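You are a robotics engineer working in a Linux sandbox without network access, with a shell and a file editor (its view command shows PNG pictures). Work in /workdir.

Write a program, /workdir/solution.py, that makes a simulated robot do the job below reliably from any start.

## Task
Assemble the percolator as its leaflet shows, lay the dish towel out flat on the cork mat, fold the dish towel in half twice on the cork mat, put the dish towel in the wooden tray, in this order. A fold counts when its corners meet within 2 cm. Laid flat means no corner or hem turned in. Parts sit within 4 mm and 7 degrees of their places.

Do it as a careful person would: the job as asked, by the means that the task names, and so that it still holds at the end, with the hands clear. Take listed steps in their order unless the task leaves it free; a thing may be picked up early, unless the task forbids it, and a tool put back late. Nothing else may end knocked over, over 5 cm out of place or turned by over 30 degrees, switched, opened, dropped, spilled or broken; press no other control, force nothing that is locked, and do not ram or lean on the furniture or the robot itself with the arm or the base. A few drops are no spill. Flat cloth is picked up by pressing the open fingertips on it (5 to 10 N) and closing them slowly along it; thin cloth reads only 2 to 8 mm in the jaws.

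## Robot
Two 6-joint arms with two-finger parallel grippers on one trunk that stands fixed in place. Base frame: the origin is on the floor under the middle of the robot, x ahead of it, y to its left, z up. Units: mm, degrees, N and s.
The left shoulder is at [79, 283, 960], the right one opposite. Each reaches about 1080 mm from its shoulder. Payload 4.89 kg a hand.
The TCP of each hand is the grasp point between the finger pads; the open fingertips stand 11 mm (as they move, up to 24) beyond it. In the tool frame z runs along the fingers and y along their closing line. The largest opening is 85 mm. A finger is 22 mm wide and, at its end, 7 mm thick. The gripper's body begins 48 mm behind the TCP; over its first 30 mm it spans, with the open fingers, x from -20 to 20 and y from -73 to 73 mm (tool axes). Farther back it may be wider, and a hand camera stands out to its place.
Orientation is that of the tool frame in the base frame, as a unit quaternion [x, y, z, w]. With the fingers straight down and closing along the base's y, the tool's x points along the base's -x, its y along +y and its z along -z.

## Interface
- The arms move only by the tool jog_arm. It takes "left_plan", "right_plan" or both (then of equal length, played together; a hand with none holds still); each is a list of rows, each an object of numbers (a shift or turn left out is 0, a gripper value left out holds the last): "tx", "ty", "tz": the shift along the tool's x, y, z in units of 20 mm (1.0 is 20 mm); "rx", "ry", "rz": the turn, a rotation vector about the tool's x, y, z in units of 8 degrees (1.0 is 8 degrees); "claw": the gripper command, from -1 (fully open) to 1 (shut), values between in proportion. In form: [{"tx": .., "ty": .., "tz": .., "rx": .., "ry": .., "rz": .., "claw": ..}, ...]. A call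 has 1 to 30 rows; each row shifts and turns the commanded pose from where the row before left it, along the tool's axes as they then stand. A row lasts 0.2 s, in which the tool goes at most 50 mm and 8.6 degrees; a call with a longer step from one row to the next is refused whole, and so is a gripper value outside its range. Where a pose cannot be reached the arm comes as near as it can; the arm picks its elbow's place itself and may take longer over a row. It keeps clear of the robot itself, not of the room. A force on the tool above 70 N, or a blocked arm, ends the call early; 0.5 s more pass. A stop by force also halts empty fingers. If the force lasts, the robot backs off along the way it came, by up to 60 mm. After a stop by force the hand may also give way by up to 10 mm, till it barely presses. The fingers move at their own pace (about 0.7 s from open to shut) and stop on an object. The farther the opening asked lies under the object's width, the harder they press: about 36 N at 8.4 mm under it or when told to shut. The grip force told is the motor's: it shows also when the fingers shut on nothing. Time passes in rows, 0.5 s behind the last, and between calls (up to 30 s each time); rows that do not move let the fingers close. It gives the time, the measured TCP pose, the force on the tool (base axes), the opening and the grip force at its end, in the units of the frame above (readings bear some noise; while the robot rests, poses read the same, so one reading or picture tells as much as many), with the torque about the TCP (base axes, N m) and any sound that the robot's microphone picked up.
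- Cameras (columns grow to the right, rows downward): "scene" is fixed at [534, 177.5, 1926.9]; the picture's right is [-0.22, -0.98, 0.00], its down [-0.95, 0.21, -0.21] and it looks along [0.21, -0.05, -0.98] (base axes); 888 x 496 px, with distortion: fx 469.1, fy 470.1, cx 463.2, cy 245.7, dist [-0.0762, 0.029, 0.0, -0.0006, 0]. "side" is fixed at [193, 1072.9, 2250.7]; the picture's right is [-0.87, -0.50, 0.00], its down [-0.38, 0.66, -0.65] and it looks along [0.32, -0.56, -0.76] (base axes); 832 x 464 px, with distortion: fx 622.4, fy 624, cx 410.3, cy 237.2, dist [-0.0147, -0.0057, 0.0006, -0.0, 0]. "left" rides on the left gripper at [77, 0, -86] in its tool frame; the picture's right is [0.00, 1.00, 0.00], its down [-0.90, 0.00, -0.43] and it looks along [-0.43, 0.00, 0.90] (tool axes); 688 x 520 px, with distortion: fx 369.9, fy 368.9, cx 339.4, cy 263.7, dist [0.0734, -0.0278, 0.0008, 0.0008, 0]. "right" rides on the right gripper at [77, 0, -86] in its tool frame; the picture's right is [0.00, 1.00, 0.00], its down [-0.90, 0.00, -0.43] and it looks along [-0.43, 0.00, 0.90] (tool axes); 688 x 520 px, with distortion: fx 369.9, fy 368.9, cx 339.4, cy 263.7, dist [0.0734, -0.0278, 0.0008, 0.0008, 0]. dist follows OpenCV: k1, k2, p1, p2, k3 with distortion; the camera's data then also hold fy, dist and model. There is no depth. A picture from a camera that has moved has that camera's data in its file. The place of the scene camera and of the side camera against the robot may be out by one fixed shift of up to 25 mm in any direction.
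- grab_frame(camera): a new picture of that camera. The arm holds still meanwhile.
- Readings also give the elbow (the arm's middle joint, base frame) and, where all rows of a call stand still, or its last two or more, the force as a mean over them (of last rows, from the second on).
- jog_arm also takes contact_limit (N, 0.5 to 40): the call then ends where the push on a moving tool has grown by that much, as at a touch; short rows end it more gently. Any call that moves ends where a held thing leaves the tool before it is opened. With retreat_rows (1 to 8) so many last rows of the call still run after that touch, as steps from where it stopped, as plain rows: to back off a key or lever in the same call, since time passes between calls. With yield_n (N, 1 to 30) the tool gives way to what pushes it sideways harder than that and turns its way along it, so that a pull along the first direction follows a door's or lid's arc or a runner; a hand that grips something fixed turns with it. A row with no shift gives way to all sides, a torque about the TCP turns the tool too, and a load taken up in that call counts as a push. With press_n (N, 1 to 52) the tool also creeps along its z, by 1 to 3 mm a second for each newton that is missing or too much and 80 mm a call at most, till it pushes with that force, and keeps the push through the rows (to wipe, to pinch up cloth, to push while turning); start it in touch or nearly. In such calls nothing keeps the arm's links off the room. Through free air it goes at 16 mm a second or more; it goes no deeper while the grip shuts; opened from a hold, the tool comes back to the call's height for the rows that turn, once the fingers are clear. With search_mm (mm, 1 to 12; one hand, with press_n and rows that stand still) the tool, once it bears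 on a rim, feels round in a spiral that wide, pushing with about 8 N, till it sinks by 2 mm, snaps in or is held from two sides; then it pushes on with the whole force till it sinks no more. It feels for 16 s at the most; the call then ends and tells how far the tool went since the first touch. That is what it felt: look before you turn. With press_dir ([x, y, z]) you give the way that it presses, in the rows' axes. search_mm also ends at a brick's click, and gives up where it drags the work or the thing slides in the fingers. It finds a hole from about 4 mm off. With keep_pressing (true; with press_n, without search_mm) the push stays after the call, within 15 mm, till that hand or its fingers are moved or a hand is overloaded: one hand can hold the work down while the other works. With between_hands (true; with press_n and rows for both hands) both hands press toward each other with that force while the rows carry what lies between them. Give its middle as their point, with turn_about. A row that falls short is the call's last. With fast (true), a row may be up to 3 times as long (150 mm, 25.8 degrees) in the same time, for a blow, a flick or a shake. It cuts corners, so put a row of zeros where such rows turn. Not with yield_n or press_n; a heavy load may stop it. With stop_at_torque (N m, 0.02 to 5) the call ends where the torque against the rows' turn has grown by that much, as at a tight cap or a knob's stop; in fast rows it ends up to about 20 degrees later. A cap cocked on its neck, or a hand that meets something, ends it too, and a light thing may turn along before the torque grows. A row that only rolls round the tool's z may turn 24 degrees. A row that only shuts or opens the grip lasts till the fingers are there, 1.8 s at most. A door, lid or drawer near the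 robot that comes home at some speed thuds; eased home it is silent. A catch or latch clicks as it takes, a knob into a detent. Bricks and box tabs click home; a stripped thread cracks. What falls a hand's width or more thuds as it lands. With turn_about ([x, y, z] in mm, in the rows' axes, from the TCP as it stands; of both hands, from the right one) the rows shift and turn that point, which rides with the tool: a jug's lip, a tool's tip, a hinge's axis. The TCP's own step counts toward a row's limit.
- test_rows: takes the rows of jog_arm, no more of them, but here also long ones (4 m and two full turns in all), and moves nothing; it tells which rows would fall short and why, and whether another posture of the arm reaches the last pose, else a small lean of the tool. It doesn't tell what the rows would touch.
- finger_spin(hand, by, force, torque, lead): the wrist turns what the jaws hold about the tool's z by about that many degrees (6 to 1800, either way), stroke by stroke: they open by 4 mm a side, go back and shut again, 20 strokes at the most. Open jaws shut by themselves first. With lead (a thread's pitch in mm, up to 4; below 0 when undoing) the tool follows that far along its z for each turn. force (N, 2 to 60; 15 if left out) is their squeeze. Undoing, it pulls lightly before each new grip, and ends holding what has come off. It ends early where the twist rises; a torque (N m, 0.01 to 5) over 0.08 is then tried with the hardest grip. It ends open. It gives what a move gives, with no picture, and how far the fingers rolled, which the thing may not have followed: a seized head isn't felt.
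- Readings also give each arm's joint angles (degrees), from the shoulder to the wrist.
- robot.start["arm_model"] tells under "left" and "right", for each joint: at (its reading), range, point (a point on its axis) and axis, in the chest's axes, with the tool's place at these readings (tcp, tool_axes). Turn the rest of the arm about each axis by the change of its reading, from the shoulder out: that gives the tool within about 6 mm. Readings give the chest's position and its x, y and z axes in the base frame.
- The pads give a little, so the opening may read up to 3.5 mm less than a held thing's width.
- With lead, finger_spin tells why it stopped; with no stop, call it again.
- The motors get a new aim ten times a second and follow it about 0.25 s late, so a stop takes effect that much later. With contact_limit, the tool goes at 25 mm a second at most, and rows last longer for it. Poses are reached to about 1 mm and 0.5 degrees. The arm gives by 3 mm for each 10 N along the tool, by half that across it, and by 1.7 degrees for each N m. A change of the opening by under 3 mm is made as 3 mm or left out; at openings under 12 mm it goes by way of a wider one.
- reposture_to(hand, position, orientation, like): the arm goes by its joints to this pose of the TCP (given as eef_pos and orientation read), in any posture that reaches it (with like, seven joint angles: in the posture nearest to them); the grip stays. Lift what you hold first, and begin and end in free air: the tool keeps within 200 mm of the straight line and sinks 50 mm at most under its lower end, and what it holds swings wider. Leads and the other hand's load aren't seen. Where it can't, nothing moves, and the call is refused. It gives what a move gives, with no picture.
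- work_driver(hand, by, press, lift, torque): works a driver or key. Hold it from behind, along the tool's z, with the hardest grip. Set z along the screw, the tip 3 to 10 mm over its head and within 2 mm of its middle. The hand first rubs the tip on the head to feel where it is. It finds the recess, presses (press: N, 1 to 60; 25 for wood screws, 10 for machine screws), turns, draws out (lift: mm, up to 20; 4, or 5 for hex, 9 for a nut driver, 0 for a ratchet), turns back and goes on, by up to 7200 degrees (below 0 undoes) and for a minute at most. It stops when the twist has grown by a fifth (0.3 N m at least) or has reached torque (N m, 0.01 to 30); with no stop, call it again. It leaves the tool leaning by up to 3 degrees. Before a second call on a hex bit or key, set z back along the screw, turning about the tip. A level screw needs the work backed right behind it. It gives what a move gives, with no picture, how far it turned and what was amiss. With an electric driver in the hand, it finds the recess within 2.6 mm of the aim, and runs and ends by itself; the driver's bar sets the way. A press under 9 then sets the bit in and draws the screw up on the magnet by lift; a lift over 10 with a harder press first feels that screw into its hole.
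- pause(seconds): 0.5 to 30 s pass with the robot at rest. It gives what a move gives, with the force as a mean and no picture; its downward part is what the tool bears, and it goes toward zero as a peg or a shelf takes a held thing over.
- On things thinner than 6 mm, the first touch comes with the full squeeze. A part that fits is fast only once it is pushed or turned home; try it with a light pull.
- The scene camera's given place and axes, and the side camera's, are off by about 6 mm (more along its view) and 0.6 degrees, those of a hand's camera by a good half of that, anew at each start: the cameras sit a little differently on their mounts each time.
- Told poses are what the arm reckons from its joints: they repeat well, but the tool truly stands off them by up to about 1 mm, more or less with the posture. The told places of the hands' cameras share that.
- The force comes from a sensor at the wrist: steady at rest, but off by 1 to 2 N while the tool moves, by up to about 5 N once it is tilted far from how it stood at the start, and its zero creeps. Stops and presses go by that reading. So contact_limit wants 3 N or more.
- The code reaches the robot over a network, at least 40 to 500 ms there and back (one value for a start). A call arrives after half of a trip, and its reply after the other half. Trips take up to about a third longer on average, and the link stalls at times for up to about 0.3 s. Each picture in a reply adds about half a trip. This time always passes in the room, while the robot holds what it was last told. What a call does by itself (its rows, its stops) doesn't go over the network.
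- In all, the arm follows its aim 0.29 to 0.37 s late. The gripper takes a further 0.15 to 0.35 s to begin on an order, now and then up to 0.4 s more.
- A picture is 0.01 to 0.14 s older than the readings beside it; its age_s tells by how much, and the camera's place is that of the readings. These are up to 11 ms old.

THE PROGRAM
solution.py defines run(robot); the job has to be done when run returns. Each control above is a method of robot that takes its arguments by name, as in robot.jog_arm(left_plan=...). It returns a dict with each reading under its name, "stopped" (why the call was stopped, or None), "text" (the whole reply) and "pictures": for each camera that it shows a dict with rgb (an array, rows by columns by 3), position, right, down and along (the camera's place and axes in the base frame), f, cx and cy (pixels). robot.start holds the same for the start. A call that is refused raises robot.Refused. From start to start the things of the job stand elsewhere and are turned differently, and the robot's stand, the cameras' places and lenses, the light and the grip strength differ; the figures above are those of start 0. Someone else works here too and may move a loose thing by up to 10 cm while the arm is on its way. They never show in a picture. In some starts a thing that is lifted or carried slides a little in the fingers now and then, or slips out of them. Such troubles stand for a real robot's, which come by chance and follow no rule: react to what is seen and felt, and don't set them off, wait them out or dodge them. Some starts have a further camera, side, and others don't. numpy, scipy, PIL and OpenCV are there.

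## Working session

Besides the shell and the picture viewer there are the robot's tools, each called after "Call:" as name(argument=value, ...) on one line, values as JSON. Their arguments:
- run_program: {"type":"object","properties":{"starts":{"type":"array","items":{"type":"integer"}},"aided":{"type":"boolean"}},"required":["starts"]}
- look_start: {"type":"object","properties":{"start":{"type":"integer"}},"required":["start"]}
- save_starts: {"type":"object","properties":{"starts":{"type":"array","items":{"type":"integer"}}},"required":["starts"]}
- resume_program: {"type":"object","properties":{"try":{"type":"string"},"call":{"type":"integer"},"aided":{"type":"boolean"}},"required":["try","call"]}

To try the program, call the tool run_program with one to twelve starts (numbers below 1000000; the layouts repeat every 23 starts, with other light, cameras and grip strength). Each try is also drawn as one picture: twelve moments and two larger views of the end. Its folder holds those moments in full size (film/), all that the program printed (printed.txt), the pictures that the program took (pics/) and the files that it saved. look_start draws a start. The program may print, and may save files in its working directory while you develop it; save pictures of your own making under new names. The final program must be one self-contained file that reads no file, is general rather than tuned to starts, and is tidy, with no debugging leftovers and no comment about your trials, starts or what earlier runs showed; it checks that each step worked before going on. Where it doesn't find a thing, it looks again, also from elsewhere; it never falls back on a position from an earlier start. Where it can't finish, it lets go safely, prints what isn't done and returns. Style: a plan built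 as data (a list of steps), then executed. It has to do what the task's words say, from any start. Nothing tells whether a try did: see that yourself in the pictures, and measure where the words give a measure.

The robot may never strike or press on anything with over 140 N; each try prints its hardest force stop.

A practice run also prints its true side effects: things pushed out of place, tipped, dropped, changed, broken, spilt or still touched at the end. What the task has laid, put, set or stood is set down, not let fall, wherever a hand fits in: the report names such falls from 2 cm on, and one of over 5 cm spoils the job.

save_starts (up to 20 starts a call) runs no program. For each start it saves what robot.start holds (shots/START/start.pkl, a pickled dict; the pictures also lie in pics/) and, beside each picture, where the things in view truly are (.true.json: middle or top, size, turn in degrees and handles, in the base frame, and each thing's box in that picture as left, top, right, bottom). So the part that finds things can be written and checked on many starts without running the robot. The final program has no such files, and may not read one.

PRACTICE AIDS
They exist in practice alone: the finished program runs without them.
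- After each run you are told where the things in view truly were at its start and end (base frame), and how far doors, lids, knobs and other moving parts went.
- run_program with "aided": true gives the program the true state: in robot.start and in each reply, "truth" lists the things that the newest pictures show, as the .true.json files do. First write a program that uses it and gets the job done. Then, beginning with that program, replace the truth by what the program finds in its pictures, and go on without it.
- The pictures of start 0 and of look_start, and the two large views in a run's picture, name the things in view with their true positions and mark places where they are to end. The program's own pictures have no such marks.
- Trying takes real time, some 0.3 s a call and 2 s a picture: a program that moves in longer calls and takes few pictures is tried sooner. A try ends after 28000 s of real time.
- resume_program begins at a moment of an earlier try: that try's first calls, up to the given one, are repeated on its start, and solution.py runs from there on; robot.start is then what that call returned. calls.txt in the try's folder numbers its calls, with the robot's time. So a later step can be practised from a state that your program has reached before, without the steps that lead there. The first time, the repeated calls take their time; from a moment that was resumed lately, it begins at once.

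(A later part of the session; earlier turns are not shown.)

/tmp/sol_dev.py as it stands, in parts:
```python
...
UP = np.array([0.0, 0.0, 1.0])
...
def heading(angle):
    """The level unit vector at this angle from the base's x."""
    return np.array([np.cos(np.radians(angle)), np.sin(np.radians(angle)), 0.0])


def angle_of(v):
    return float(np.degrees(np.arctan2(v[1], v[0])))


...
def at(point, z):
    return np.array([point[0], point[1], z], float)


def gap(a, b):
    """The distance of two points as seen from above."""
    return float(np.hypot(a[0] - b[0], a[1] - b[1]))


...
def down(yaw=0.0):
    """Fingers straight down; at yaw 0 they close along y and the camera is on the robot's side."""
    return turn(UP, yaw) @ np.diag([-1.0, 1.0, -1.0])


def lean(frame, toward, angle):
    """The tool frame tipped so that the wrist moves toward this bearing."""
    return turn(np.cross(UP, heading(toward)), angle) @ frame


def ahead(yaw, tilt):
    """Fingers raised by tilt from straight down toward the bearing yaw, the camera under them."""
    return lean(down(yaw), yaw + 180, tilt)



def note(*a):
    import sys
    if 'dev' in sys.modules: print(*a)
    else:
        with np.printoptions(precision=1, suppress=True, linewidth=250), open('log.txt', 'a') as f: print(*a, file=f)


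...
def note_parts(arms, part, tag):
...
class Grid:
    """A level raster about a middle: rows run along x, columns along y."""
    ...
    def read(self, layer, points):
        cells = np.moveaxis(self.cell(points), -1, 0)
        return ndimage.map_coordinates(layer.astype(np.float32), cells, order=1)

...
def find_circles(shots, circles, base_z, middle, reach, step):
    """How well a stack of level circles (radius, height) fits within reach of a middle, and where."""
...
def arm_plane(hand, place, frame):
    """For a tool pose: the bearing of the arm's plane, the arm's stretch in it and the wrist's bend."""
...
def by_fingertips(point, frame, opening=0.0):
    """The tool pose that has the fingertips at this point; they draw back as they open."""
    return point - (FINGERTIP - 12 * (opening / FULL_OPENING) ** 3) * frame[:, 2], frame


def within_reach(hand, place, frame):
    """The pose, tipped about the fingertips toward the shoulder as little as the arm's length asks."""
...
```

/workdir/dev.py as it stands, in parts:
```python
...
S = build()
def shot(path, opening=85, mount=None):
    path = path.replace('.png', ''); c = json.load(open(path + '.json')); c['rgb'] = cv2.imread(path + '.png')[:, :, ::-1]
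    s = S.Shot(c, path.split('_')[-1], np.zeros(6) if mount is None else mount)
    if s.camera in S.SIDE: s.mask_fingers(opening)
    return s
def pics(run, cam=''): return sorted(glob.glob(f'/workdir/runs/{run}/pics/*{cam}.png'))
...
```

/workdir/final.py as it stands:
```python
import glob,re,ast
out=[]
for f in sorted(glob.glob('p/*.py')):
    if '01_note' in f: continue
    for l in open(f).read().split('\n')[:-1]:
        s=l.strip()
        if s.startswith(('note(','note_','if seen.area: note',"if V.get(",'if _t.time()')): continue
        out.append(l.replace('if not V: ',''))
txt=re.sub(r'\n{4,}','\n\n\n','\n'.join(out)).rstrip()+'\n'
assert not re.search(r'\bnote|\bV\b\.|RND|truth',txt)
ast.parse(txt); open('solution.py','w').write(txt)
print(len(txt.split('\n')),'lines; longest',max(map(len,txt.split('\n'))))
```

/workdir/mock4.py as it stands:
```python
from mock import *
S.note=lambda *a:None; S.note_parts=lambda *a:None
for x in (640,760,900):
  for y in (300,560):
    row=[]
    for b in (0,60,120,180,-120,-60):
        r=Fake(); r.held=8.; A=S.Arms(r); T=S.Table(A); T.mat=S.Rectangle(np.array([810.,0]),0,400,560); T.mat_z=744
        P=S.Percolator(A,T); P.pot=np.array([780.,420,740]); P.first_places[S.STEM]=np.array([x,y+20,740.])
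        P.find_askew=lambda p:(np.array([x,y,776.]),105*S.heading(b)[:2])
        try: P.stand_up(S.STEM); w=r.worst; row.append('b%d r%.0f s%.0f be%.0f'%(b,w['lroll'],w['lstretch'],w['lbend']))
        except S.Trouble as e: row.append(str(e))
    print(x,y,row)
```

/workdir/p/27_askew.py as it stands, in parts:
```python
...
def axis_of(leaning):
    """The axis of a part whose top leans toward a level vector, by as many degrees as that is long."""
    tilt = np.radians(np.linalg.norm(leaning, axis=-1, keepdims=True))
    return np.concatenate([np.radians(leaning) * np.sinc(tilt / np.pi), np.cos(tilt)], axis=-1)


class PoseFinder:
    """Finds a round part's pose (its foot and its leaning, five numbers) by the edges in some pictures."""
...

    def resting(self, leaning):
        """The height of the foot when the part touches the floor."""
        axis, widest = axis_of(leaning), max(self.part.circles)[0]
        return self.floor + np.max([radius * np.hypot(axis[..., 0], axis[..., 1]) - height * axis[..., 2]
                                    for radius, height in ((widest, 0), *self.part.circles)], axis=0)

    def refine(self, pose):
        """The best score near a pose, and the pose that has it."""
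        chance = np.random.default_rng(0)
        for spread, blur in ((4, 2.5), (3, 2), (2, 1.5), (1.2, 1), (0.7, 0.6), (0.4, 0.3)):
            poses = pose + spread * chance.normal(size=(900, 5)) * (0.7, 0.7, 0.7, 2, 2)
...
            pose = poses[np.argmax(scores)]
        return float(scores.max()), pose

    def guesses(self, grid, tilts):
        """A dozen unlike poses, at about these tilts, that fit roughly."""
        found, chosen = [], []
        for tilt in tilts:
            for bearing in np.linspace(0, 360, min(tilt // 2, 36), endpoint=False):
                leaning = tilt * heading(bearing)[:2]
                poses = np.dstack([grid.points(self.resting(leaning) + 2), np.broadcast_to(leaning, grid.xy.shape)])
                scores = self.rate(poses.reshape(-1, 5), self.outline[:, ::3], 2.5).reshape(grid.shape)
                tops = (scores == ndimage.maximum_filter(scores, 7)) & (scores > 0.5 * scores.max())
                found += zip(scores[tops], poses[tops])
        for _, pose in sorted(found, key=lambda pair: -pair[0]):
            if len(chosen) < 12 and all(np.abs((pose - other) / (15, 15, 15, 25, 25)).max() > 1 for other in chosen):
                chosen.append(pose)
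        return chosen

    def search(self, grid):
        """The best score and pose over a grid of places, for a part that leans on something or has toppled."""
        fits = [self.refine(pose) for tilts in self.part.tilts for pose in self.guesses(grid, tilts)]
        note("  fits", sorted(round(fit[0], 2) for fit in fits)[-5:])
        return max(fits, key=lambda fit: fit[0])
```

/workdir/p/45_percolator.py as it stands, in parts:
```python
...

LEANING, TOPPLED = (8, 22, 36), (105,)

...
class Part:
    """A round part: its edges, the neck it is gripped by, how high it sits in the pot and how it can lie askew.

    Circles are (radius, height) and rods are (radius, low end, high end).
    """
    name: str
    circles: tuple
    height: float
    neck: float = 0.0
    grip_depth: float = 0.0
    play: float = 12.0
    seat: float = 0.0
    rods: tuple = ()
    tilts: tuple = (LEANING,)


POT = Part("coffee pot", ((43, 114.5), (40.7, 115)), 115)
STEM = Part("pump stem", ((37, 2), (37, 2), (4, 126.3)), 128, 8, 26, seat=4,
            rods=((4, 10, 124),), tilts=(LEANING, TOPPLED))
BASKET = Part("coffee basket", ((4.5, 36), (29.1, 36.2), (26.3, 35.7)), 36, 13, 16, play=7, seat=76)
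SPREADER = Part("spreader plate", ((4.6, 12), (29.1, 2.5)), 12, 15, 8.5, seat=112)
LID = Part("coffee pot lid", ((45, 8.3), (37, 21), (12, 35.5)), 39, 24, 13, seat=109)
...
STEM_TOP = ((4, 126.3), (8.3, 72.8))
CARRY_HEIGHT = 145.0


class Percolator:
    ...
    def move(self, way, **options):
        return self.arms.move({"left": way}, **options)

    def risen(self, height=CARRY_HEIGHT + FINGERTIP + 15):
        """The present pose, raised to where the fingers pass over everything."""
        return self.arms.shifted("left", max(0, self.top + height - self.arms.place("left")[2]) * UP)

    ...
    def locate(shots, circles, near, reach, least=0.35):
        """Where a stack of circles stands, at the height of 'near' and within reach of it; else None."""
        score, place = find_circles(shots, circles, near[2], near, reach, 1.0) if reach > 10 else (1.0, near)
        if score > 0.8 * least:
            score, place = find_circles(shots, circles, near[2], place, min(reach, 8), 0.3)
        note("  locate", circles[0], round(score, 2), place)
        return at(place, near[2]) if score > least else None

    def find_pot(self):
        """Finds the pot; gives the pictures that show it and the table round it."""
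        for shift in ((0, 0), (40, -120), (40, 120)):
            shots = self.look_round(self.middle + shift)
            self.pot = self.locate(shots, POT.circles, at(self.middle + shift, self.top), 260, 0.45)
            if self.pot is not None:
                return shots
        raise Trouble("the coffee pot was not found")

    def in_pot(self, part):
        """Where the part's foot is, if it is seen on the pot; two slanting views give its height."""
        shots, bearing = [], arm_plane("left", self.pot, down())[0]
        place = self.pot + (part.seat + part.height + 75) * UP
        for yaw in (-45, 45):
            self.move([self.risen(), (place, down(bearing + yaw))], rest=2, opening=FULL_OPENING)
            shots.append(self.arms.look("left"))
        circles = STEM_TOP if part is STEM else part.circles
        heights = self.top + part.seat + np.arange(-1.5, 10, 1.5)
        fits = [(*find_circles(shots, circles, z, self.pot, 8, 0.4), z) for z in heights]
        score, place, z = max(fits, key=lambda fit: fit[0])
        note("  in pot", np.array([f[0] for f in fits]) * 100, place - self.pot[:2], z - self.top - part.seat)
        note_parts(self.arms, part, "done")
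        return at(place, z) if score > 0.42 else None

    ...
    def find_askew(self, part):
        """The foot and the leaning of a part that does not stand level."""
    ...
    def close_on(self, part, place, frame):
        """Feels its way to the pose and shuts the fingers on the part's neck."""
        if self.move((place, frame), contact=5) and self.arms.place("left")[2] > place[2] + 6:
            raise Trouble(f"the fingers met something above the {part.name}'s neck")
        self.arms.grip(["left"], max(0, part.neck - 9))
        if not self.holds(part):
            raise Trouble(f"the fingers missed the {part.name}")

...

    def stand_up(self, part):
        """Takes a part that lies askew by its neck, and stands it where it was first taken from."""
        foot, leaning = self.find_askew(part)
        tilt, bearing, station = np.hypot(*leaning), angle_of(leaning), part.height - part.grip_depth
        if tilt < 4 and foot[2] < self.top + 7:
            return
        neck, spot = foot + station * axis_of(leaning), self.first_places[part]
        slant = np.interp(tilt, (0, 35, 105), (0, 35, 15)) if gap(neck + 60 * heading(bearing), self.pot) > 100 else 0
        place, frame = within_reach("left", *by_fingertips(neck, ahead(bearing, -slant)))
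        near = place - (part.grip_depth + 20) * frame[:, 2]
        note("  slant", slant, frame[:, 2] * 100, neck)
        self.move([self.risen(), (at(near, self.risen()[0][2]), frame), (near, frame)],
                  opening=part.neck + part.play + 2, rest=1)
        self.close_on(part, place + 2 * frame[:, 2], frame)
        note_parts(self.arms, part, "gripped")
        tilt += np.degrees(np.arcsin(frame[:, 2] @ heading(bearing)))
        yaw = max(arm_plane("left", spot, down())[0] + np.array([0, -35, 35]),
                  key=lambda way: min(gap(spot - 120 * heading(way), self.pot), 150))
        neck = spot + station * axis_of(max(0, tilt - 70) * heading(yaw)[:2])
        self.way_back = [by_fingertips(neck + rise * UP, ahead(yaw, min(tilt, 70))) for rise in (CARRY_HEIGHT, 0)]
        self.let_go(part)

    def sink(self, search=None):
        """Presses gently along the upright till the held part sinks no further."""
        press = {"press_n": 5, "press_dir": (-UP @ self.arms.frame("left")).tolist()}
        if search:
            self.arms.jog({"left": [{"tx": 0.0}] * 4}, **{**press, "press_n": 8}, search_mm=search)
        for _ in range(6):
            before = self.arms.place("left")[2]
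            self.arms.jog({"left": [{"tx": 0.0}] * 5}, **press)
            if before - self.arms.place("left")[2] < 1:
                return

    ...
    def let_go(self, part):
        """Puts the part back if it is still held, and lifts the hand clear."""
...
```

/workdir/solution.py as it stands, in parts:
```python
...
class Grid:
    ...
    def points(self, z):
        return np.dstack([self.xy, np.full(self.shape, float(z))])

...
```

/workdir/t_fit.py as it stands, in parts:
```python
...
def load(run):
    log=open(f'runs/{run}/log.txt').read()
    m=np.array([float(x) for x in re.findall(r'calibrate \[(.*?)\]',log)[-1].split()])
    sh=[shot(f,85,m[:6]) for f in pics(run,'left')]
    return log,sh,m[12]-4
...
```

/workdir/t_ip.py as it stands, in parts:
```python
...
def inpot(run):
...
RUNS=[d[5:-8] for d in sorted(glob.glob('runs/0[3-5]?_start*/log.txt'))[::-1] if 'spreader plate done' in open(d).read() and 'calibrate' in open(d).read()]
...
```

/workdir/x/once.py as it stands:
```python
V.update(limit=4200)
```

```bash
cd /workdir; python3 - <<'E'
s=open('p/45_percolator.py').read()
a=s.index('    def stand_up('); b=s.index('    def sink(')
s=s[:a]+'''    def stand_up(self, part):
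        """Takes a part that lies askew, and stands it where it was first taken from."""
        foot, leaning = self.find_askew(part)
        tilt, bearing, spot = np.hypot(*leaning), angle_of(leaning), self.first_places[part]
        if tilt < 2 and foot[2] < self.top + 6:
            return
        station, depth = (part.height - part.grip_depth, 1) if tilt < 60 else (LOW_ON_THE_ROD, 6)
        neck = foot + station * axis_of(leaning)
        yaw = bearing if tilt > 35 else angle_of(self.pot - foot)
        frame = lean(down(yaw), bearing, min(tilt, 35) if gap(neck + 60 * heading(bearing), self.pot) > 85 else 0)
        place, frame = within_reach("left", *by_fingertips(neck + depth * frame[:, 2], frame))
        near = place - (part.grip_depth + 20) * frame[:, 2]
        note("  slant", frame[:, 2] * 100, neck)
        self.move([self.risen(), (at(near, self.risen()[0][2]), frame), (near, frame)],
                  opening=part.neck + part.play + 2, rest=1)
        self.close_on(part, place, frame)
        note_parts(self.arms, part, "gripped")
        tilt += np.degrees(np.arcsin(frame[:, 2] @ heading(bearing)))
        yaw = max(arm_plane("left", spot, down())[0] + np.array([0, -35, 35]),
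                  key=lambda way: min(gap(spot - 120 * heading(way), self.pot), 150))
        neck = spot + station * axis_of(max(0, tilt - 55) * heading(yaw)[:2])
        self.way_back = [by_fingertips(neck + rise * UP, ahead(yaw, min(tilt, 55))) for rise in (CARRY_HEIGHT, -4)]
        self.let_go(part)

'''+s[b:]
s=s.replace("LEANING, TOPPLED = (8, 22, 36), (105,)","LEANING, TOPPLED = (8, 22, 36), (104, 112)")
s=s.replace("CARRY_HEIGHT = 145.0\n","LOW_ON_THE_ROD = 48.0\nCARRY_HEIGHT = 145.0\n")
s=s.replace('''        circles = STEM_TOP if part is STEM else part.circles
        heights''','''        if part is SPREADER and self.locate(shots, BASKET.circles, self.pot + BASKET.seat * UP, 8, 0.45) is not None:
            return None
        circles = STEM_TOP if part is STEM else part.circles
        heights''')
s=s.replace('''        """Where the part's foot is, if it is seen on the pot; two slanting views give its height."""
''','''        """Where the part's foot is, if it is seen on the pot; two slanting views give its height.

        The spreader plate is as wide as the basket, so it counts only if it hides the basket's rim.
        """
''')
open('p/45_percolator.py','w').write(s)
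s=open('p/27_askew.py').read()
a=s.index('    def resting'); b=s.index('    def refine')
s=s[:a]+'''    def resting(self, leaning):
        """The height of the foot when its rim touches the floor."""
        return self.floor + max(self.part.circles)[0] * np.sin(np.radians(np.linalg.norm(leaning, axis=-1)))

'''+s[b:]
open('p/27_askew.py','w').write(s)
E
./mk.sh x/d2.py; python3 mock4.py
cat > t_ip3.py <<'E'
from t_ip import *
from multiprocessing import Pool
def one(run):
    o=inpot(run); r=[]
    if not('coffee pot lid' in o and 'spreader plate' in o): return None
    for n in ('spreader plate','coffee pot lid'):
        sh,c,top=o[n]
        r+=[max(S.find_circles(sh,S.LID.circles,top+109+z,c,8,0.4)[0] for z in np.arange(-1.5,10,1.5))]
    return r
if __name__=='__main__':
    cv2.setNumThreads(1)
    R=np.array([r for r in Pool(2).map(one,RUNS[:40]) if r]); print(len(R)); print(np.percentile(R,[0,10,50,90,100],axis=0).round(2))
E
OMP_NUM_THREADS=1 python3 t_ip3.py
cat > t_ask4.py <<'E'
from views import *
for run,c,my in (('052_start103',(608,488,751),-10),('052_start104',(595,483,750),-10),('051_start101',(604,421,750),-10)):
    log=open(f'runs/{run}/log.txt').read(); m=np.array([float(x) for x in re.findall(r'calibrate \[(.*?)\]',log)[-1].split()])
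    fs=[f for f in pics(run) if 'left' in f]; P=np.array([json.load(open(f[:-4]+'.json'))['position'] for f in fs])
    k=[i for i in range(len(fs)-5) if abs(P[i,1]-(my+510))<25 and abs(P[i+1,1]-(my+510))<25 and abs(P[i+2,1]-(my+330))<25 and abs(P[i+3,1]-(my+330))<25][-1]
    sh=[shot(f,85,m[:6]) for f in fs[k:k+6]]
    sc,p=S.PoseFinder(sh[:4],S.STEM,m[12]-4).search(S.Grid((800,my+420),210,220,4.0)); print(run,round(sc,2),(p[:3]+64*S.axis_of(p[3:])-c).round(1),np.hypot(*p[3:]).round())
    sc,p=S.PoseFinder(sh,S.STEM,m[12]-4).search(S.Grid(p[:2],40,40,4.0)); print(run,round(sc,2),(p[:3]+64*S.axis_of(p[3:])-c).round(1),np.hypot(*p[3:]).round())
E
python3 t_ask4.py
```

```text
1918 solution.py
640 300 ['b0 r6 s788 be236', 'b60 r39 s690 be236', 'b120 r100 s533 be236', 'b180 r178 s531 be236', 'b-120 r106 s536 be236', 'b-60 r42 s744 be236']
640 560 ['b0 r17 s800 be234', 'b60 r21 s761 be234', 'b120 r71 s564 be234', 'b180 r146 s530 be234', 'b-120 r138 s533 be234', 'b-60 r65 s672 be234']
760 300 ['b0 r7 s801 be220', 'b60 r56 s698 be219', 'b120 r115 s666 be219', 'b180 r179 s535 be220', 'b-120 r109 s624 be220', 'b-60 r43 s798 be220']
760 560 ['b0 r16 s802 be219', 'b60 r25 s798 be219', 'b120 r80 s645 be219', 'b180 r154 s534 be219', 'b-120 r136 s554 be219', 'b-60 r78 s700 be217']
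900 300 ['b0 r29 s802 be185', 'b60 r45 s803 be185', 'b120 r116 s786 be185', 'b180 r179 s639 be185', 'b-120 r112 s737 be185', 'b-60 r47 s803 be185']
900 560 ['b0 r29 s802 be189', 'b60 r29 s801 be189', 'b120 r87 s752 be190', 'b180 r160 s602 be190', 'b-120 r136 s788 be189', 'b-60 r63 s803 be190']
31
[[0.23 0.72]
 [0.26 0.74]
 [0.28 0.76]
 [0.31 0.78]
 [0.33 0.8 ]]
052_start103 0.5 [ 3.2  1.1 -0.2] 111.0
052_start103 0.5 [ 2.9  1.2 -0.2] 111.0
052_start104 0.51 [-0.1  0.6  2. ] 111.0
052_start104 0.48 [-0.1  0.6  1.6] 111.0
051_start101 0.49 [ 0.7 -1.3  1.4] 111.0
051_start101 0.46 [ 0.1 -1.3  1.8] 110.0
```

Call:
run_program(starts=[101,103,104,105,108,109,110,111], aided=true)

```text
start 101: the program ran to its end; ended at 426 s after 195 calls; force stops 0; side effects: none; picture: runs/053_start101/film.png
truly, at the start (base frame, mm): coffee pot middle [903.0, 345.0, 797.0], turned -7.0 degrees; pump stem middle [661.0, 485.0, 804.0], turned -21.0 degrees; coffee basket middle [664.0, 331.0, 758.0], turned -50.0 degrees; spreader plate middle [762.0, 335.0, 746.0], turned 112.0 degrees; coffee pot lid middle [873.0, 476.0, 759.0], turned -108.0 degrees; dish towel middle [829.0, -75.0, 769.0], its own corners [[714.0, -47.0, 745.0], [814.0, -79.0, 752.0], [969.0, -115.0, 746.0], [810.0, -158.0, 745.0]], 19% lying open; cork mat top [810.0, -10.0, 744.0], turned -90.0 degrees; wooden tray top [790.0, -433.0, 746.0], turned -90.0 degrees; wooden tray middle [790.0, -433.0, 757.0], turned -90.0 degrees
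truly, at the end (base frame, mm): coffee pot middle [905.0, 346.0, 797.0], turned -8.0 degrees; pump stem middle [895.0, 349.0, 808.0], turned 16.0 degrees; coffee basket middle [896.0, 349.0, 834.0], turned -65.0 degrees; spreader plate middle [838.0, 430.0, 758.0], turned 127.0 degrees; coffee pot lid middle [873.0, 476.0, 759.0], turned -108.0 degrees; dish towel middle [829.0, -75.0, 769.0], its own corners [[714.0, -47.0, 745.0], [814.0, -79.0, 752.0], [969.0, -115.0, 746.0], [810.0, -158.0, 745.0]], 19% lying open; cork mat top [810.0, -10.0, 744.0], turned -90.0 degrees; wooden tray top [790.0, -433.0, 746.0], turned -90.0 degrees; wooden tray middle [790.0, -433.0, 757.0], turned -90.0 degrees; percolator leaflet middle [1129.0, 212.0, 873.0], turned -88.0 degrees
undone 1

start 103: the program ran to its end; ended at 238 s after 92 calls; force stops 0; side effects: none; picture: runs/053_start103/film.png
truly, at the start (base frame, mm): coffee pot middle [918.0, 437.0, 797.0], turned 87.0 degrees; pump stem middle [661.0, 491.0, 804.0], turned -82.0 degrees; coffee basket middle [669.0, 351.0, 758.0], turned 126.0 degrees; spreader plate middle [775.0, 357.0, 746.0], turned -79.0 degrees; coffee pot lid middle [787.0, 477.0, 759.0], turned 50.0 degrees; dish towel middle [812.0, -35.0, 767.0], its own corners [[683.0, -23.0, 754.0], [784.0, -34.0, 745.0], [950.0, -41.0, 747.0], [787.0, -86.0, 782.0]], 20% lying open; cork mat top [810.0, -10.0, 744.0], turned -90.0 degrees; wooden tray top [790.0, -433.0, 746.0], turned -90.0 degrees
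truly, at the end (base frame, mm): coffee pot middle [918.0, 437.0, 797.0], turned 87.0 degrees; pump stem middle [667.0, 377.0, 840.0], turned -83.0 degrees; coffee basket middle [669.0, 351.0, 758.0], turned 126.0 degrees; spreader plate middle [775.0, 357.0, 746.0], turned -79.0 degrees; coffee pot lid middle [787.0, 477.0, 759.0], turned 50.0 degrees; dish towel middle [812.0, -35.0, 767.0], its own corners [[683.0, -23.0, 754.0], [784.0, -34.0, 745.0], [950.0, -41.0, 747.0], [787.0, -86.0, 782.0]], 20% lying open; cork mat top [810.0, -10.0, 744.0], turned -90.0 degrees; wooden tray top [790.0, -433.0, 746.0], turned -90.0 degrees; wooden tray middle [790.0, -433.0, 757.0], turned -90.0 degrees; percolator leaflet middle [1133.0, 181.0, 873.0], turned -87.0 degrees
undone 3

start 104: the program ran to its end; ended at 224 s after 92 calls; force stops 0; side effects: perc stem on the floor; picture: runs/053_start104/film.png
truly, at the start (base frame, mm): coffee pot middle [929.0, 339.0, 797.0], turned -35.0 degrees; pump stem middle [627.0, 490.0, 804.0], turned 150.0 degrees; coffee basket middle [677.0, 357.0, 758.0], turned 164.0 degrees; spreader plate middle [771.0, 349.0, 746.0], turned -56.0 degrees; coffee pot lid middle [807.0, 512.0, 759.0], turned -106.0 degrees; dish towel middle [825.0, -29.0, 770.0], its own corners [[702.0, 0.0, 746.0], [800.0, -46.0, 746.0], [954.0, -68.0, 747.0], [772.0, -41.0, 803.0]], 18% lying open; cork mat top [810.0, -10.0, 744.0], turned -90.0 degrees; wooden tray top [790.0, -433.0, 746.0], turned -90.0 degrees
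truly, at the end (base frame, mm): coffee pot middle [929.0, 339.0, 797.0], turned -35.0 degrees; pump stem middle [580.0, 579.0, 20.0], turned -95.0 degrees; coffee basket middle [677.0, 357.0, 758.0], turned 164.0 degrees; spreader plate middle [771.0, 349.0, 746.0], turned -56.0 degrees; coffee pot lid middle [807.0, 512.0, 759.0], turned -106.0 degrees; dish towel middle [825.0, -29.0, 770.0], its own corners [[702.0, 0.0, 746.0], [800.0, -46.0, 746.0], [954.0, -68.0, 747.0], [772.0, -41.0, 803.0]], 18% lying open; cork mat top [810.0, -10.0, 744.0], turned -90.0 degrees; wooden tray top [790.0, -433.0, 746.0], turned -90.0 degrees; wooden tray middle [790.0, -433.0, 757.0], turned -90.0 degrees; percolator leaflet middle [1125.0, 175.0, 873.0], turned -90.0 degrees
undone 3

start 105: the program ran to its end; ended at 391 s after 207 calls; force stops 0; side effects: none; picture: runs/053_start105/film.png
truly, at the start (base frame, mm): coffee pot middle [922.0, 369.0, 797.0], turned -37.0 degrees; pump stem middle [682.0, 469.0, 804.0], turned -139.0 degrees; coffee basket middle [657.0, 360.0, 758.0], turned -56.0 degrees; spreader plate middle [783.0, 362.0, 746.0], turned -99.0 degrees; coffee pot lid middle [814.0, 513.0, 759.0], turned 93.0 degrees; dish towel middle [805.0, 20.0, 765.0], its own corners [[667.0, 53.0, 749.0], [764.0, 37.0, 745.0], [933.0, 13.0, 747.0], [764.0, 4.0, 804.0]], 21% lying open; cork mat top [810.0, -10.0, 744.0], turned -90.0 degrees; wooden tray top [790.0, -433.0, 746.0], turned -90.0 degrees
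truly, at the end (base frame, mm): coffee pot middle [922.0, 369.0, 797.0], turned -37.0 degrees; pump stem middle [913.0, 376.0, 808.0], turned -175.0 degrees; coffee basket middle [914.0, 377.0, 834.0], turned -60.0 degrees; spreader plate middle [914.0, 376.0, 858.0], turned -60.0 degrees; coffee pot lid middle [814.0, 513.0, 759.0], turned 93.0 degrees; dish towel middle [805.0, 20.0, 765.0], its own corners [[667.0, 53.0, 749.0], [764.0, 37.0, 745.0], [933.0, 13.0, 747.0], [764.0, 4.0, 804.0]], 21% lying open; wooden tray top [790.0, -433.0, 746.0], turned -90.0 degrees; wooden tray middle [790.0, -433.0, 757.0], turned -90.0 degrees; percolator leaflet middle [1132.0, 83.0, 873.0], turned -87.0 degrees
undone 0

start 108: the program ran to its end; ended at 392 s after 207 calls; force stops 0; side effects: none; picture: runs/053_start108/film.png
truly, at the start (base frame, mm): coffee pot middle [918.0, 322.0, 797.0], turned 49.0 degrees; pump stem middle [707.0, 497.0, 804.0], turned 74.0 degrees; coffee basket middle [663.0, 364.0, 758.0], turned -157.0 degrees; spreader plate middle [784.0, 392.0, 746.0], turned 170.0 degrees; coffee pot lid middle [843.0, 506.0, 759.0], turned 86.0 degrees; dish towel middle [850.0, -49.0, 766.0], its own corners [[715.0, -16.0, 745.0], [800.0, -64.0, 745.0], [939.0, -98.0, 745.0], [803.0, -1.0, 758.0]], 20% lying open; cork mat top [810.0, -10.0, 744.0], turned -90.0 degrees; wooden tray top [790.0, -433.0, 746.0], turned -90.0 degrees
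truly, at the end (base frame, mm): coffee pot middle [918.0, 322.0, 797.0], turned 49.0 degrees; pump stem middle [910.0, 315.0, 808.0], turned 7.0 degrees; coffee basket middle [910.0, 314.0, 834.0], turned -93.0 degrees; spreader plate middle [910.0, 314.0, 858.0], turned -87.0 degrees; coffee pot lid middle [844.0, 507.0, 759.0], turned 87.0 degrees; dish towel middle [850.0, -49.0, 766.0], its own corners [[715.0, -16.0, 745.0], [800.0, -64.0, 745.0], [939.0, -98.0, 745.0], [803.0, -1.0, 758.0]], 20% lying open; cork mat top [810.0, -10.0, 744.0], turned -90.0 degrees; wooden tray top [790.0, -433.0, 746.0], turned -90.0 degrees; wooden tray middle [790.0, -433.0, 757.0], turned -90.0 degrees; percolator leaflet middle [1129.0, 122.0, 873.0], turned -88.0 degrees
undone 0

start 109: the program ran to its end; ended at 418 s after 215 calls; force stops 0; side effects: none; picture: runs/053_start109/film.png
truly, at the start (base frame, mm): coffee pot middle [940.0, 421.0, 797.0], turned -125.0 degrees; pump stem middle [795.0, 514.0, 804.0], turned 50.0 degrees; coffee basket middle [695.0, 452.0, 758.0], turned 86.0 degrees; spreader plate middle [785.0, 401.0, 746.0], turned -49.0 degrees; coffee pot lid middle [930.0, 598.0, 759.0], turned 143.0 degrees; dish towel middle [835.0, 95.0, 766.0], its own corners [[714.0, 175.0, 756.0], [790.0, 110.0, 745.0], [929.0, 15.0, 745.0], [866.0, 146.0, 755.0]], 19% lying open; cork mat top [810.0, 90.0, 744.0], turned -90.0 degrees; wooden tray top [790.0, -333.0, 746.0], turned -90.0 degrees
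truly, at the end (base frame, mm): coffee pot middle [940.0, 421.0, 797.0], turned -125.0 degrees; pump stem middle [946.0, 430.0, 808.0], turned 68.0 degrees; coffee basket middle [946.0, 430.0, 834.0], turned 104.0 degrees; spreader plate middle [945.0, 430.0, 858.0], turned 23.0 degrees; coffee pot lid middle [931.0, 599.0, 759.0], turned 144.0 degrees; dish towel middle [835.0, 95.0, 766.0], its own corners [[714.0, 175.0, 756.0], [790.0, 110.0, 745.0], [929.0, 15.0, 745.0], [866.0, 146.0, 755.0]], 19% lying open; wooden tray top [790.0, -333.0, 746.0], turned -90.0 degrees; wooden tray middle [790.0, -333.0, 757.0], turned -90.0 degrees; percolator leaflet middle [1137.0, 239.0, 873.0], turned -90.0 degrees
undone 0

start 110: the program ran to its end; ended at 305 s after 178 calls; force stops 0; side effects: none; picture: runs/053_start110/film.png
truly, at the start (base frame, mm): coffee pot middle [912.0, 325.0, 797.0], turned 146.0 degrees; pump stem middle [668.0, 346.0, 804.0], turned -88.0 degrees; coffee basket middle [670.0, 490.0, 758.0], turned 30.0 degrees; spreader plate middle [762.0, 361.0, 746.0], turned 87.0 degrees; coffee pot lid middle [814.0, 491.0, 759.0], turned -177.0 degrees; dish towel middle [777.0, -30.0, 769.0], its own corners [[662.0, 15.0, 745.0], [748.0, -22.0, 745.0], [883.0, -110.0, 745.0], [735.0, -7.0, 804.0]], 17% lying open; cork mat top [810.0, -10.0, 744.0], turned -90.0 degrees; wooden tray top [790.0, -433.0, 746.0], turned -90.0 degrees
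truly, at the end (base frame, mm): coffee pot middle [912.0, 325.0, 797.0], turned 146.0 degrees; pump stem middle [920.0, 318.0, 808.0], turned -81.0 degrees; coffee basket middle [920.0, 318.0, 834.0], turned -100.0 degrees; spreader plate middle [921.0, 318.0, 858.0], turned 160.0 degrees; coffee pot lid middle [819.0, 491.0, 759.0], turned -177.0 degrees; dish towel middle [777.0, -30.0, 769.0], its own corners [[662.0, 15.0, 745.0], [748.0, -22.0, 745.0], [883.0, -110.0, 745.0], [735.0, -7.0, 804.0]], 17% lying open; cork mat top [810.0, -10.0, 744.0], turned -90.0 degrees; wooden tray top [790.0, -433.0, 746.0], turned -90.0 degrees; percolator leaflet middle [1127.0, 190.0, 873.0], turned -88.0 degrees; wooden tray middle [790.0, -433.0, 757.0], turned -90.0 degrees
undone 0

start 111: the program ran to its end; ended at 403 s after 183 calls; force stops 0; side effects: none; picture: runs/053_start111/film.png
truly, at the start (base frame, mm): coffee pot middle [858.0, 249.0, 797.0], turned 108.0 degrees; pump stem middle [668.0, 326.0, 804.0], turned 173.0 degrees; coffee basket middle [675.0, 232.0, 758.0], turned -76.0 degrees; spreader plate middle [774.0, 409.0, 746.0], turned -66.0 degrees; coffee pot lid middle [889.0, 416.0, 759.0], turned -15.0 degrees; dish towel middle [772.0, -157.0, 765.0], its own corners [[637.0, -138.0, 745.0], [733.0, -147.0, 745.0], [889.0, -113.0, 751.0], [722.0, -259.0, 745.0]], 24% lying open; cork mat top [810.0, -110.0, 744.0], turned -90.0 degrees; wooden tray top [790.0, -533.0, 746.0], turned -90.0 degrees
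truly, at the end (base frame, mm): coffee pot middle [858.0, 249.0, 797.0], turned 108.0 degrees; pump stem middle [862.0, 239.0, 808.0], turned -33.0 degrees; coffee basket middle [862.0, 239.0, 834.0], turned -26.0 degrees; spreader plate middle [862.0, 239.0, 858.0], turned 50.0 degrees; coffee pot lid middle [890.0, 416.0, 759.0], turned -15.0 degrees; dish towel middle [772.0, -157.0, 765.0], its own corners [[637.0, -138.0, 745.0], [733.0, -147.0, 745.0], [889.0, -113.0, 751.0], [722.0, -259.0, 745.0]], 24% lying open; cork mat top [810.0, -110.0, 744.0], turned -90.0 degrees; wooden tray top [790.0, -533.0, 746.0], turned -90.0 degrees; wooden tray middle [790.0, -533.0, 757.0], turned -90.0 degrees; percolator leaflet middle [1138.0, 50.0, 873.0], turned -88.0 degrees
undone 0
```

```bash
cd /workdir; for s in 101 103 105 108 109 110 111; do echo "== $s"; grep -E "^DROP|PART.*(askew)|^  askew.*\] \[|TROUBLE" runs/053_start$s/log.txt | grep -v "on purpose" | sed 's/ pot \[.*//; s/^  askew \(....\)[0-9]*/ A \1/; s/\(\.[0-9]\)[0-9]*$/\1/' | cut -c1-110 | head -18; done; grep -A5 slant runs/053_start101/log.txt | tail -7 | cut -c1-160
```

```text
== 101
DROP pump stem on coffee basket
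TROUBLE the pump stem was not found
 A 0.56 [661.6 372.2 764.1   3.7  41.6] [665.4 414.7 811.9] 41.7
PART pump stem askew [666, 415, 812] tilt 41 z 735
DROP coffee basket on spreader plate
DROP spreader plate on coffee pot lid
TROUBLE the spreader plate was not found
 A 0.87 [839.1 431.6 752.2 -14.3 -21.8] [837.7 429.3 757.5] 26.0
PART spreader plate askew [838, 430, 758] tilt 25 z 736
TROUBLE the fingers met something above the spreader plate's neck
TROUBLE the spreader plate was not found
 A 0.88 [839.2 431.7 751.9 -13.5 -21.1] [837.8 429.5 757.3] 25.0
PART spreader plate askew [838, 430, 758] tilt 25 z 736
TROUBLE the fingers met something above the spreader plate's neck
TROUBLE the spreader plate was not found
== 103
DROP pump stem on coffee basket
TROUBLE the pump stem was not found
 A 0.24 [959.8 498.1 758.6 -24.5  -7.9] [933.4 489.5 816.2] 25.7
PART pump stem askew [667, 377, 840] tilt 0 z 776
TROUBLE the pump stem was not found
TROUBLE the pump stem was not found
 A 0.24 [960.6 499.  757.  -24.6  -8.6] [934.1 489.7 814.5] 26.0
PART pump stem askew [667, 377, 840] tilt 0 z 776
TROUBLE the pump stem was not found
TROUBLE the pump stem was not found
== 105
DROP pump stem on coffee basket
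TROUBLE the pump stem was not found
 A 0.58 [666.8 404.5 761.8   7.4  37.2] [674.4 443.  812.3] 37.9
PART pump stem askew [675, 443, 813] tilt 38 z 730
DROP coffee basket on spreader plate
TROUBLE the coffee basket is no longer where it was seen
 A 0.84 [760.3 360.8 746.1 -13.9  -2.1] [756.  360.2 763.5] 14.0
PART coffee basket askew [757, 360, 765] tilt 16 z 738
DROP spreader plate on coffee pot lid
TROUBLE the spreader plate was not found
 A 0.89 [808.5 458.2 751.4  -5.5 -25. ] [808.  455.6 756.8] 25.5
PART spreader plate askew [808, 456, 757] tilt 25 z 737
== 108
DROP pump stem on spreader plate
TROUBLE the pump stem was not found
 A 0.45 [734.3 446.9 776.6 -72.7  76.8] [691.9 491.7 759.2] 105.7
PART pump stem askew [690, 491, 760] tilt 105 z 695
DROP coffee basket on spreader plate
TROUBLE the coffee basket is no longer where it was seen
 A 0.80 [762.9 387.6 746.9 -12.   -1.4] [759.2 387.1 764.5] 12.0
PART coffee basket askew [759, 387, 765] tilt 16 z 739
DROP spreader plate on coffee pot lid
TROUBLE the spreader plate was not found
 A 0.85 [820.1 461.3 754.1 -11.2 -26.3] [819.  458.6 759.4] 28.5
PART spreader plate askew [818, 458, 759] tilt 28 z 736
== 109
DROP pump stem on coffee basket
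TROUBLE the pump stem was not found
 A 0.48 [761.1 501.7 778.2  80.9  67.8] [808.4 541.2 761. ] 105.5
PART pump stem askew [808, 542, 760] tilt 105 z 703
DROP coffee basket on spreader plate
TROUBLE the coffee basket in the fingers, or the pot, is not seen
 A 0.79 [766.9 412.4 747.2 -15.6   7.3] [762.  414.7 764.4] 17.2
PART coffee basket askew [761, 415, 765] tilt 15 z 738
TROUBLE the fingers missed the coffee basket
DROP spreader plate on coffee pot lid
TROUBLE the spreader plate was not found
 A 0.86 [895.6 553.4 752.2 -16.9 -19.9] [893.9 551.3 757.6] 26.0
PART spreader plate askew [893, 552, 757] tilt 25 z 737
== 110
DROP pump stem on spreader plate
DROP coffee basket on coffee pot lid
TROUBLE the coffee basket was not found
 A 0.80 [782.1 498.3 758.2 -39.2   8.6] [770.7 500.8 772. ] 40.1
PART coffee basket askew [770, 502, 773] tilt 41 z 734
DROP spreader plate on coffee pot lid
TROUBLE the spreader plate was not found
 A 0.85 [797.7 435.7 751.6  -5.8 -23.6] [797.1 433.3 757.1] 24.3
PART spreader plate askew [797, 434, 757] tilt 24 z 737
== 111
DROP pump stem on spreader plate
TROUBLE the pump stem was not found
 A 0.48 [716.3 359.1 775.1 -75.3 -68.9] [670.2 316.8 761.7] 102.0
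PART pump stem askew [672, 317, 760] tilt 105 z 693
DROP coffee basket on spreader plate
DROP spreader plate on coffee pot lid
TROUBLE the spreader plate was not found
 A 0.91 [832.9 416.4 751.7 -24.7  -0.5] [830.4 416.3 757.1] 24.7
PART spreader plate askew [830, 415, 757] tilt 24 z 739
--
  slant [ 22.8  35.7 -90.6] [838.4 430.4 755. ]
 . stand_up r883 t403  l[826,412,800] w29.1 r[652,-434,992] w85.1
 . close_on r887 t405 stopped in row 1 (left hand): the force on the tool changed by as much l[832,419,784] w29.1 r[652,-434,992] w85.1
TROUBLE the fingers met something above the spreader plate's neck
 . grip r890 t406  l[832,418,784] w37.2 r[652,-434,992] w85.1
 . let_go r895 t408  l[831,418,922] w37.2 r[653,-434,992] w85.1
```

```bash
cd /workdir; python3 - <<'E'
s=open('p/45_percolator.py').read()
s=s.replace("LEANING, TOPPLED = (8, 22, 36), (104, 112)","LEANING, TOPPLED, PERCHED = ((8, 2), (22, 2), (36, 2)), ((104, 2), (112, 2)), ((2, 36),)")
s=s.replace("tilts: tuple = (LEANING,)","falls: tuple = (LEANING,)").replace("tilts=(LEANING, TOPPLED)","falls=(LEANING, TOPPLED, PERCHED)")
s=s.replace("    Circles are (radius, height) and rods are (radius, low end, high end).","    Circles are (radius, height), rods are (radius, low end, high end) and each fall lists (tilt, clearance).")
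s=s.replace("and how it can lie askew.","and how it can fall.")
open('p/45_percolator.py','w').write(s)
s=open('p/27_askew.py').read()
s=s.replace('''    def guesses(self, grid, tilts):
        """A dozen unlike poses, at about these tilts, that fit roughly."""''','''    def guesses(self, grid, fall):
        """A dozen unlike poses, for one way to fall, that fit roughly."""''')
s=s.replace("        for tilt in tilts:\n","        for tilt, clearance in fall:\n")
s=s.replace('''                poses = np.dstack([grid.points(self.resting(leaning) + 2), np.broadcast_to(leaning, grid.xy.shape)])
''','''                feet = grid.points(self.resting(leaning) + clearance)
                poses = np.dstack([feet, np.broadcast_to(leaning, grid.xy.shape)])
''')
s=s.replace("for tilts in self.part.tilts for pose in self.guesses(grid, tilts)]","for fall in self.part.falls for pose in self.guesses(grid, fall)]")
s=s.replace('"""The best score and pose over a grid of places, for a part that leans on something or has toppled."""','"""The best score and pose over a grid of places."""')
open('p/27_askew.py','w').write(s)
E
./mk.sh x/once.py; sed -i "s/^for run,c,my in (/for run,c,my in (('053_start103',(667,377,840),-10),('053_start104',(0,0,0),-10),/; s/,('051_start101',(604,421,750),-10)//" t_ask4.py; python3 t_ask4.py; python3 final.py; python3 -m pyflakes solution.py; sed -n '/seeing a part that has fallen/,/the arms/p' solution.py; sed -n '/^LEANING/,/^class Percolator/p;/def find_askew/,/# -- handling/p;/def close_on/,/def sink/p' solution.py
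```

```text
1881 solution.py
053_start103 0.64 [1.1 0.5 0.5] 0.0
053_start103 0.65 [1.4 0.6 0.1] 0.0
053_start104 0.32 [945.2 306.1 730.3] 129.0
053_start104 0.25 [893.3 360.7 826.6] 16.0
052_start103 0.5 [ 3.2  1.1 -0.2] 111.0
052_start103 0.5 [ 2.9  1.2 -0.2] 111.0
052_start104 0.51 [-0.1  0.6  2. ] 111.0
052_start104 0.48 [-0.1  0.6  1.6] 111.0
1782 lines; longest 120
# ---------------------------------------------------------------- seeing a part that has fallen askew

def outline_of(circles, rods=()):
    """Points on a round part's edges and their tangents, in axes whose x lies across the line of sight."""
    rows = [(radius * heading(angle) + height * UP, heading(angle + 90))
            for radius, height in circles for angle in range(0, 360, 20)]
    rows += [(np.array([side * radius, 0, height]), UP)
             for radius, low, high in rods for side in (1, -1) for height in np.linspace(low, high, 24)]
    return np.array(rows).transpose(1, 0, 2)


def axis_of(leaning):
    """The axis of a part whose top leans toward a level vector, by as many degrees as that is long."""
    tilt = np.radians(np.linalg.norm(leaning, axis=-1, keepdims=True))
    return np.concatenate([np.radians(leaning) * np.sinc(tilt / np.pi), np.cos(tilt)], axis=-1)


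class PoseFinder:
    """Finds a round part's pose (its foot and its leaning, five numbers) by the edges in some pictures."""

    def __init__(self, shots, part, floor):
        self.shots, self.part, self.floor = shots, part, floor
        self.outline = outline_of(part.circles, part.rods)
        edges = [edges_in(shot.rgb, 1.0) * shot.free for shot in shots]
        self.fields = [np.dstack([edge.real, edge.imag, shot.free]) for edge, shot in zip(edges, shots)]

    def rate(self, poses, outline, blur):
        feet, axes, edges, share = poses[:, :3], axis_of(poses[:, 3:]), 0, 0
        for shot, field in zip(self.shots, self.fields):
            across = np.cross(axes, feet - shot.pose()[0])
            across /= np.linalg.norm(across, axis=1, keepdims=True)
            points, tangents = outline[:, None] @ np.stack([across, np.cross(axes, across), axes], axis=1)
            pixels, onward = (shot.project(feet[:, None] + points + step * tangents) for step in (0, 1))
            found = cv2.remap(cv2.GaussianBlur(field, (0, 0), blur), pixels.astype(np.float32), None, cv2.INTER_LINEAR)
            twice = 2 * np.arctan2(*np.moveaxis(onward - pixels, -1, 0))
            edges += (found[..., 1] * np.sin(-twice) - found[..., 0] * np.cos(twice)).mean(axis=1)
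            share += found[..., 2].mean(axis=1)
        return edges / np.maximum(share, 0.55 * len(self.shots))

    def resting(self, leaning):
        """The height of the foot when its rim touches the floor."""
        return self.floor + max(self.part.circles)[0] * np.sin(np.radians(np.linalg.norm(leaning, axis=-1)))

    def refine(self, pose):
        """The best score near a pose, and the pose that has it."""
        chance = np.random.default_rng(0)
        for spread, blur in ((4, 2.5), (3, 2), (2, 1.5), (1.2, 1), (0.7, 0.6), (0.4, 0.3)):
            poses = pose + spread * chance.normal(size=(900, 5)) * (0.7, 0.7, 0.7, 2, 2)
            poses = np.vstack([pose, poses[poses[:, 2] > self.resting(poses[:, 3:]) - 4]])
            scores = self.rate(poses, self.outline, blur)
            pose = poses[np.argmax(scores)]
        return float(scores.max()), pose

    def guesses(self, grid, fall):
        """A dozen unlike poses, for one way to fall, that fit roughly."""
        found, chosen = [], []
        for tilt, clearance in fall:
            for bearing in np.linspace(0, 360, min(tilt // 2, 36), endpoint=False):
                leaning = tilt * heading(bearing)[:2]
                feet = grid.points(self.resting(leaning) + clearance)
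                poses = np.dstack([feet, np.broadcast_to(leaning, grid.xy.shape)])
                scores = self.rate(poses.reshape(-1, 5), self.outline[:, ::3], 2.5).reshape(grid.shape)
                tops = (scores == ndimage.maximum_filter(scores, 7)) & (scores > 0.5 * scores.max())
                found += zip(scores[tops], poses[tops])
        for _, pose in sorted(found, key=lambda pair: -pair[0]):
            if len(chosen) < 12 and all(np.abs((pose - other) / (15, 15, 15, 25, 25)).max() > 1 for other in chosen):
                chosen.append(pose)
        return chosen

    def search(self, grid):
        """The best score and pose over a grid of places."""
        fits = [self.refine(pose) for fall in self.part.falls for pose in self.guesses(grid, fall)]
        return max(fits, key=lambda fit: fit[0])


# ---------------------------------------------------------------- the arms
LEANING, TOPPLED, PERCHED = ((8, 2), (22, 2), (36, 2)), ((104, 2), (112, 2)), ((2, 36),)


@dataclass(frozen=True)
class Part:
    """A round part: its edges, the neck it is gripped by, how high it sits in the pot and how it can fall.

    Circles are (radius, height), rods are (radius, low end, high end) and each fall lists (tilt, clearance).
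    """
    name: str
    circles: tuple
    height: float
    neck: float = 0.0
    grip_depth: float = 0.0
    play: float = 12.0
    seat: float = 0.0
    rods: tuple = ()
    falls: tuple = (LEANING,)


POT = Part("coffee pot", ((43, 114.5), (40.7, 115)), 115)
STEM = Part("pump stem", ((37, 2), (37, 2), (4, 126.3)), 128, 8, 26, seat=4,
            rods=((4, 10, 124),), falls=(LEANING, TOPPLED, PERCHED))
BASKET = Part("coffee basket", ((4.5, 36), (29.1, 36.2), (26.3, 35.7)), 36, 13, 16, play=7, seat=76)
SPREADER = Part("spreader plate", ((4.6, 12), (29.1, 2.5)), 12, 15, 8.5, seat=112)
LID = Part("coffee pot lid", ((45, 8.3), (37, 21), (12, 35.5)), 39, 24, 13, seat=109)
PARTS = (STEM, BASKET, SPREADER, LID)
STEM_TOP = ((4, 126.3), (8.3, 72.8))
LOW_ON_THE_ROD = 48.0
CARRY_HEIGHT = 145.0


class Percolator:
    def find_askew(self, part):
        """The foot and the leaning of a part that does not stand level."""
        shots = self.look_round(self.middle + (-50, 90)) + self.look_round(self.middle + (-50, -90))
        _, pose = PoseFinder(shots, part, self.top).search(Grid(self.middle, 210, 220, 4.0))
        middle = pose[:3] + part.height / 2 * axis_of(pose[3:])
        for yaw in (-40, 40):
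            self.move([self.risen(), viewpoint(middle, ahead(yaw, 0), 290)], rest=2)
            shots.append(self.arms.look("left"))
        score, pose = PoseFinder(shots, part, self.top).search(Grid(pose[:2], 40, 40, 4.0))
        if score < 0.4:
            raise Trouble(f"the {part.name} was not found")
        return pose[:3], pose[3:]

    # -- handling
    def close_on(self, part, place, frame):
        """Feels its way to the pose and shuts the fingers on the part's neck."""
        if self.move((place, frame), contact=5) and self.arms.place("left")[2] > place[2] + 6:
            raise Trouble(f"the fingers met something above the {part.name}'s neck")
        self.arms.grip(["left"], max(0, part.neck - 9))
        if not self.holds(part):
            raise Trouble(f"the fingers missed the {part.name}")

    def take(self, part, foot):
        """Grips the part by its neck; gives where its foot is, and the frame in which to fit it."""
        circles = STEM_TOP if part is STEM and gap(foot, self.pot) < 50 else part.circles
        for _ in range(4):
            frame, fitting = self.frames(part, foot)
            place, _ = self.holding(part, foot + (part.grip_depth + 28) * UP - 8 * at(frame[:, 0], 0), frame)
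            self.move([self.risen(), (at(place, max(self.risen()[0][2], place[2])), frame), (place, frame)],
                      opening=part.neck + 14, rest=2)
            expected, foot = foot, self.locate([self.arms.look("left")], circles, foot, 30, 0.45)
            if foot is None:
                raise Trouble(f"the {part.name} is no longer where it was seen")
            if gap(foot, expected) < 4:
                break
        self.move(self.holding(part, foot + (part.grip_depth + 8) * UP, frame), opening=part.neck + part.play, rest=1)
        self.close_on(part, *self.holding(part, foot, frame))
        self.first_places.setdefault(part, foot)
        self.way_back = [self.arms.shifted("left", rise * UP) for rise in (self.top + CARRY_HEIGHT - foot[2], 0)]
        return foot, fitting

    def stand_up(self, part):
        """Takes a part that lies askew, and stands it where it was first taken from."""
        foot, leaning = self.find_askew(part)
        tilt, bearing, spot = np.hypot(*leaning), angle_of(leaning), self.first_places[part]
        if tilt < 2 and foot[2] < self.top + 6:
            return
        station, depth = (part.height - part.grip_depth, 1) if tilt < 60 else (LOW_ON_THE_ROD, 6)
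        neck = foot + station * axis_of(leaning)
        yaw = bearing if tilt > 35 else angle_of(self.pot - foot)
        frame = lean(down(yaw), bearing, min(tilt, 35) if gap(neck + 60 * heading(bearing), self.pot) > 85 else 0)
        place, frame = within_reach("left", *by_fingertips(neck + depth * frame[:, 2], frame))
        near = place - (part.grip_depth + 20) * frame[:, 2]
        self.move([self.risen(), (at(near, self.risen()[0][2]), frame), (near, frame)],
                  opening=part.neck + part.play + 2, rest=1)
        self.close_on(part, place, frame)
        tilt += np.degrees(np.arcsin(frame[:, 2] @ heading(bearing)))
        yaw = max(arm_plane("left", spot, down())[0] + np.array([0, -35, 35]),
                  key=lambda way: min(gap(spot - 120 * heading(way), self.pot), 150))
        neck = spot + station * axis_of(max(0, tilt - 55) * heading(yaw)[:2])
        self.way_back = [by_fingertips(neck + rise * UP, ahead(yaw, min(tilt, 55))) for rise in (CARRY_HEIGHT, -4)]
        self.let_go(part)
    def sink(self, search=None):
python3.13: No module named pyflakes
```

```bash
cd /workdir; python3 - <<'E'
s=open('p/45_percolator.py').read()
old='''            self.pot = self.locate(shots, POT.circles, at(self.middle + shift, self.top), 260, 0.45)
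            if self.pot is not None:
                return shots
'''
assert old in s
s=s.replace(old,'''            pot = self.locate(shots, POT.circles, at(self.middle + shift, self.top), 260, 0.45)
            if pot is not None:
                self.pot = pot
                return shots
''')
open('p/45_percolator.py','w').write(s)
E
python3 final.py; python3 - <<'E'
import ast,builtins,symtable
src=open('/workdir/solution.py').read(); ns={}; exec(compile(src,'s','exec'),ns)
def walk(t):
    for s in t.get_symbols():
        if s.is_global() and s.is_referenced() and s.get_name() not in ns and not hasattr(builtins,s.get_name()): print('undefined',t.get_name(),s.get_name())
    for c in t.get_children(): walk(c)
walk(symtable.symtable(src,'s','exec'))
import re
for n in ns:
    if not n.startswith('__') and len(re.findall(r'\b'+n+r'\b',src))<2: print('unused',n)
E
cp solution.py final_b.py
```

```text
1783 lines; longest 120
undefined top hand
undefined top side
undefined top self
```

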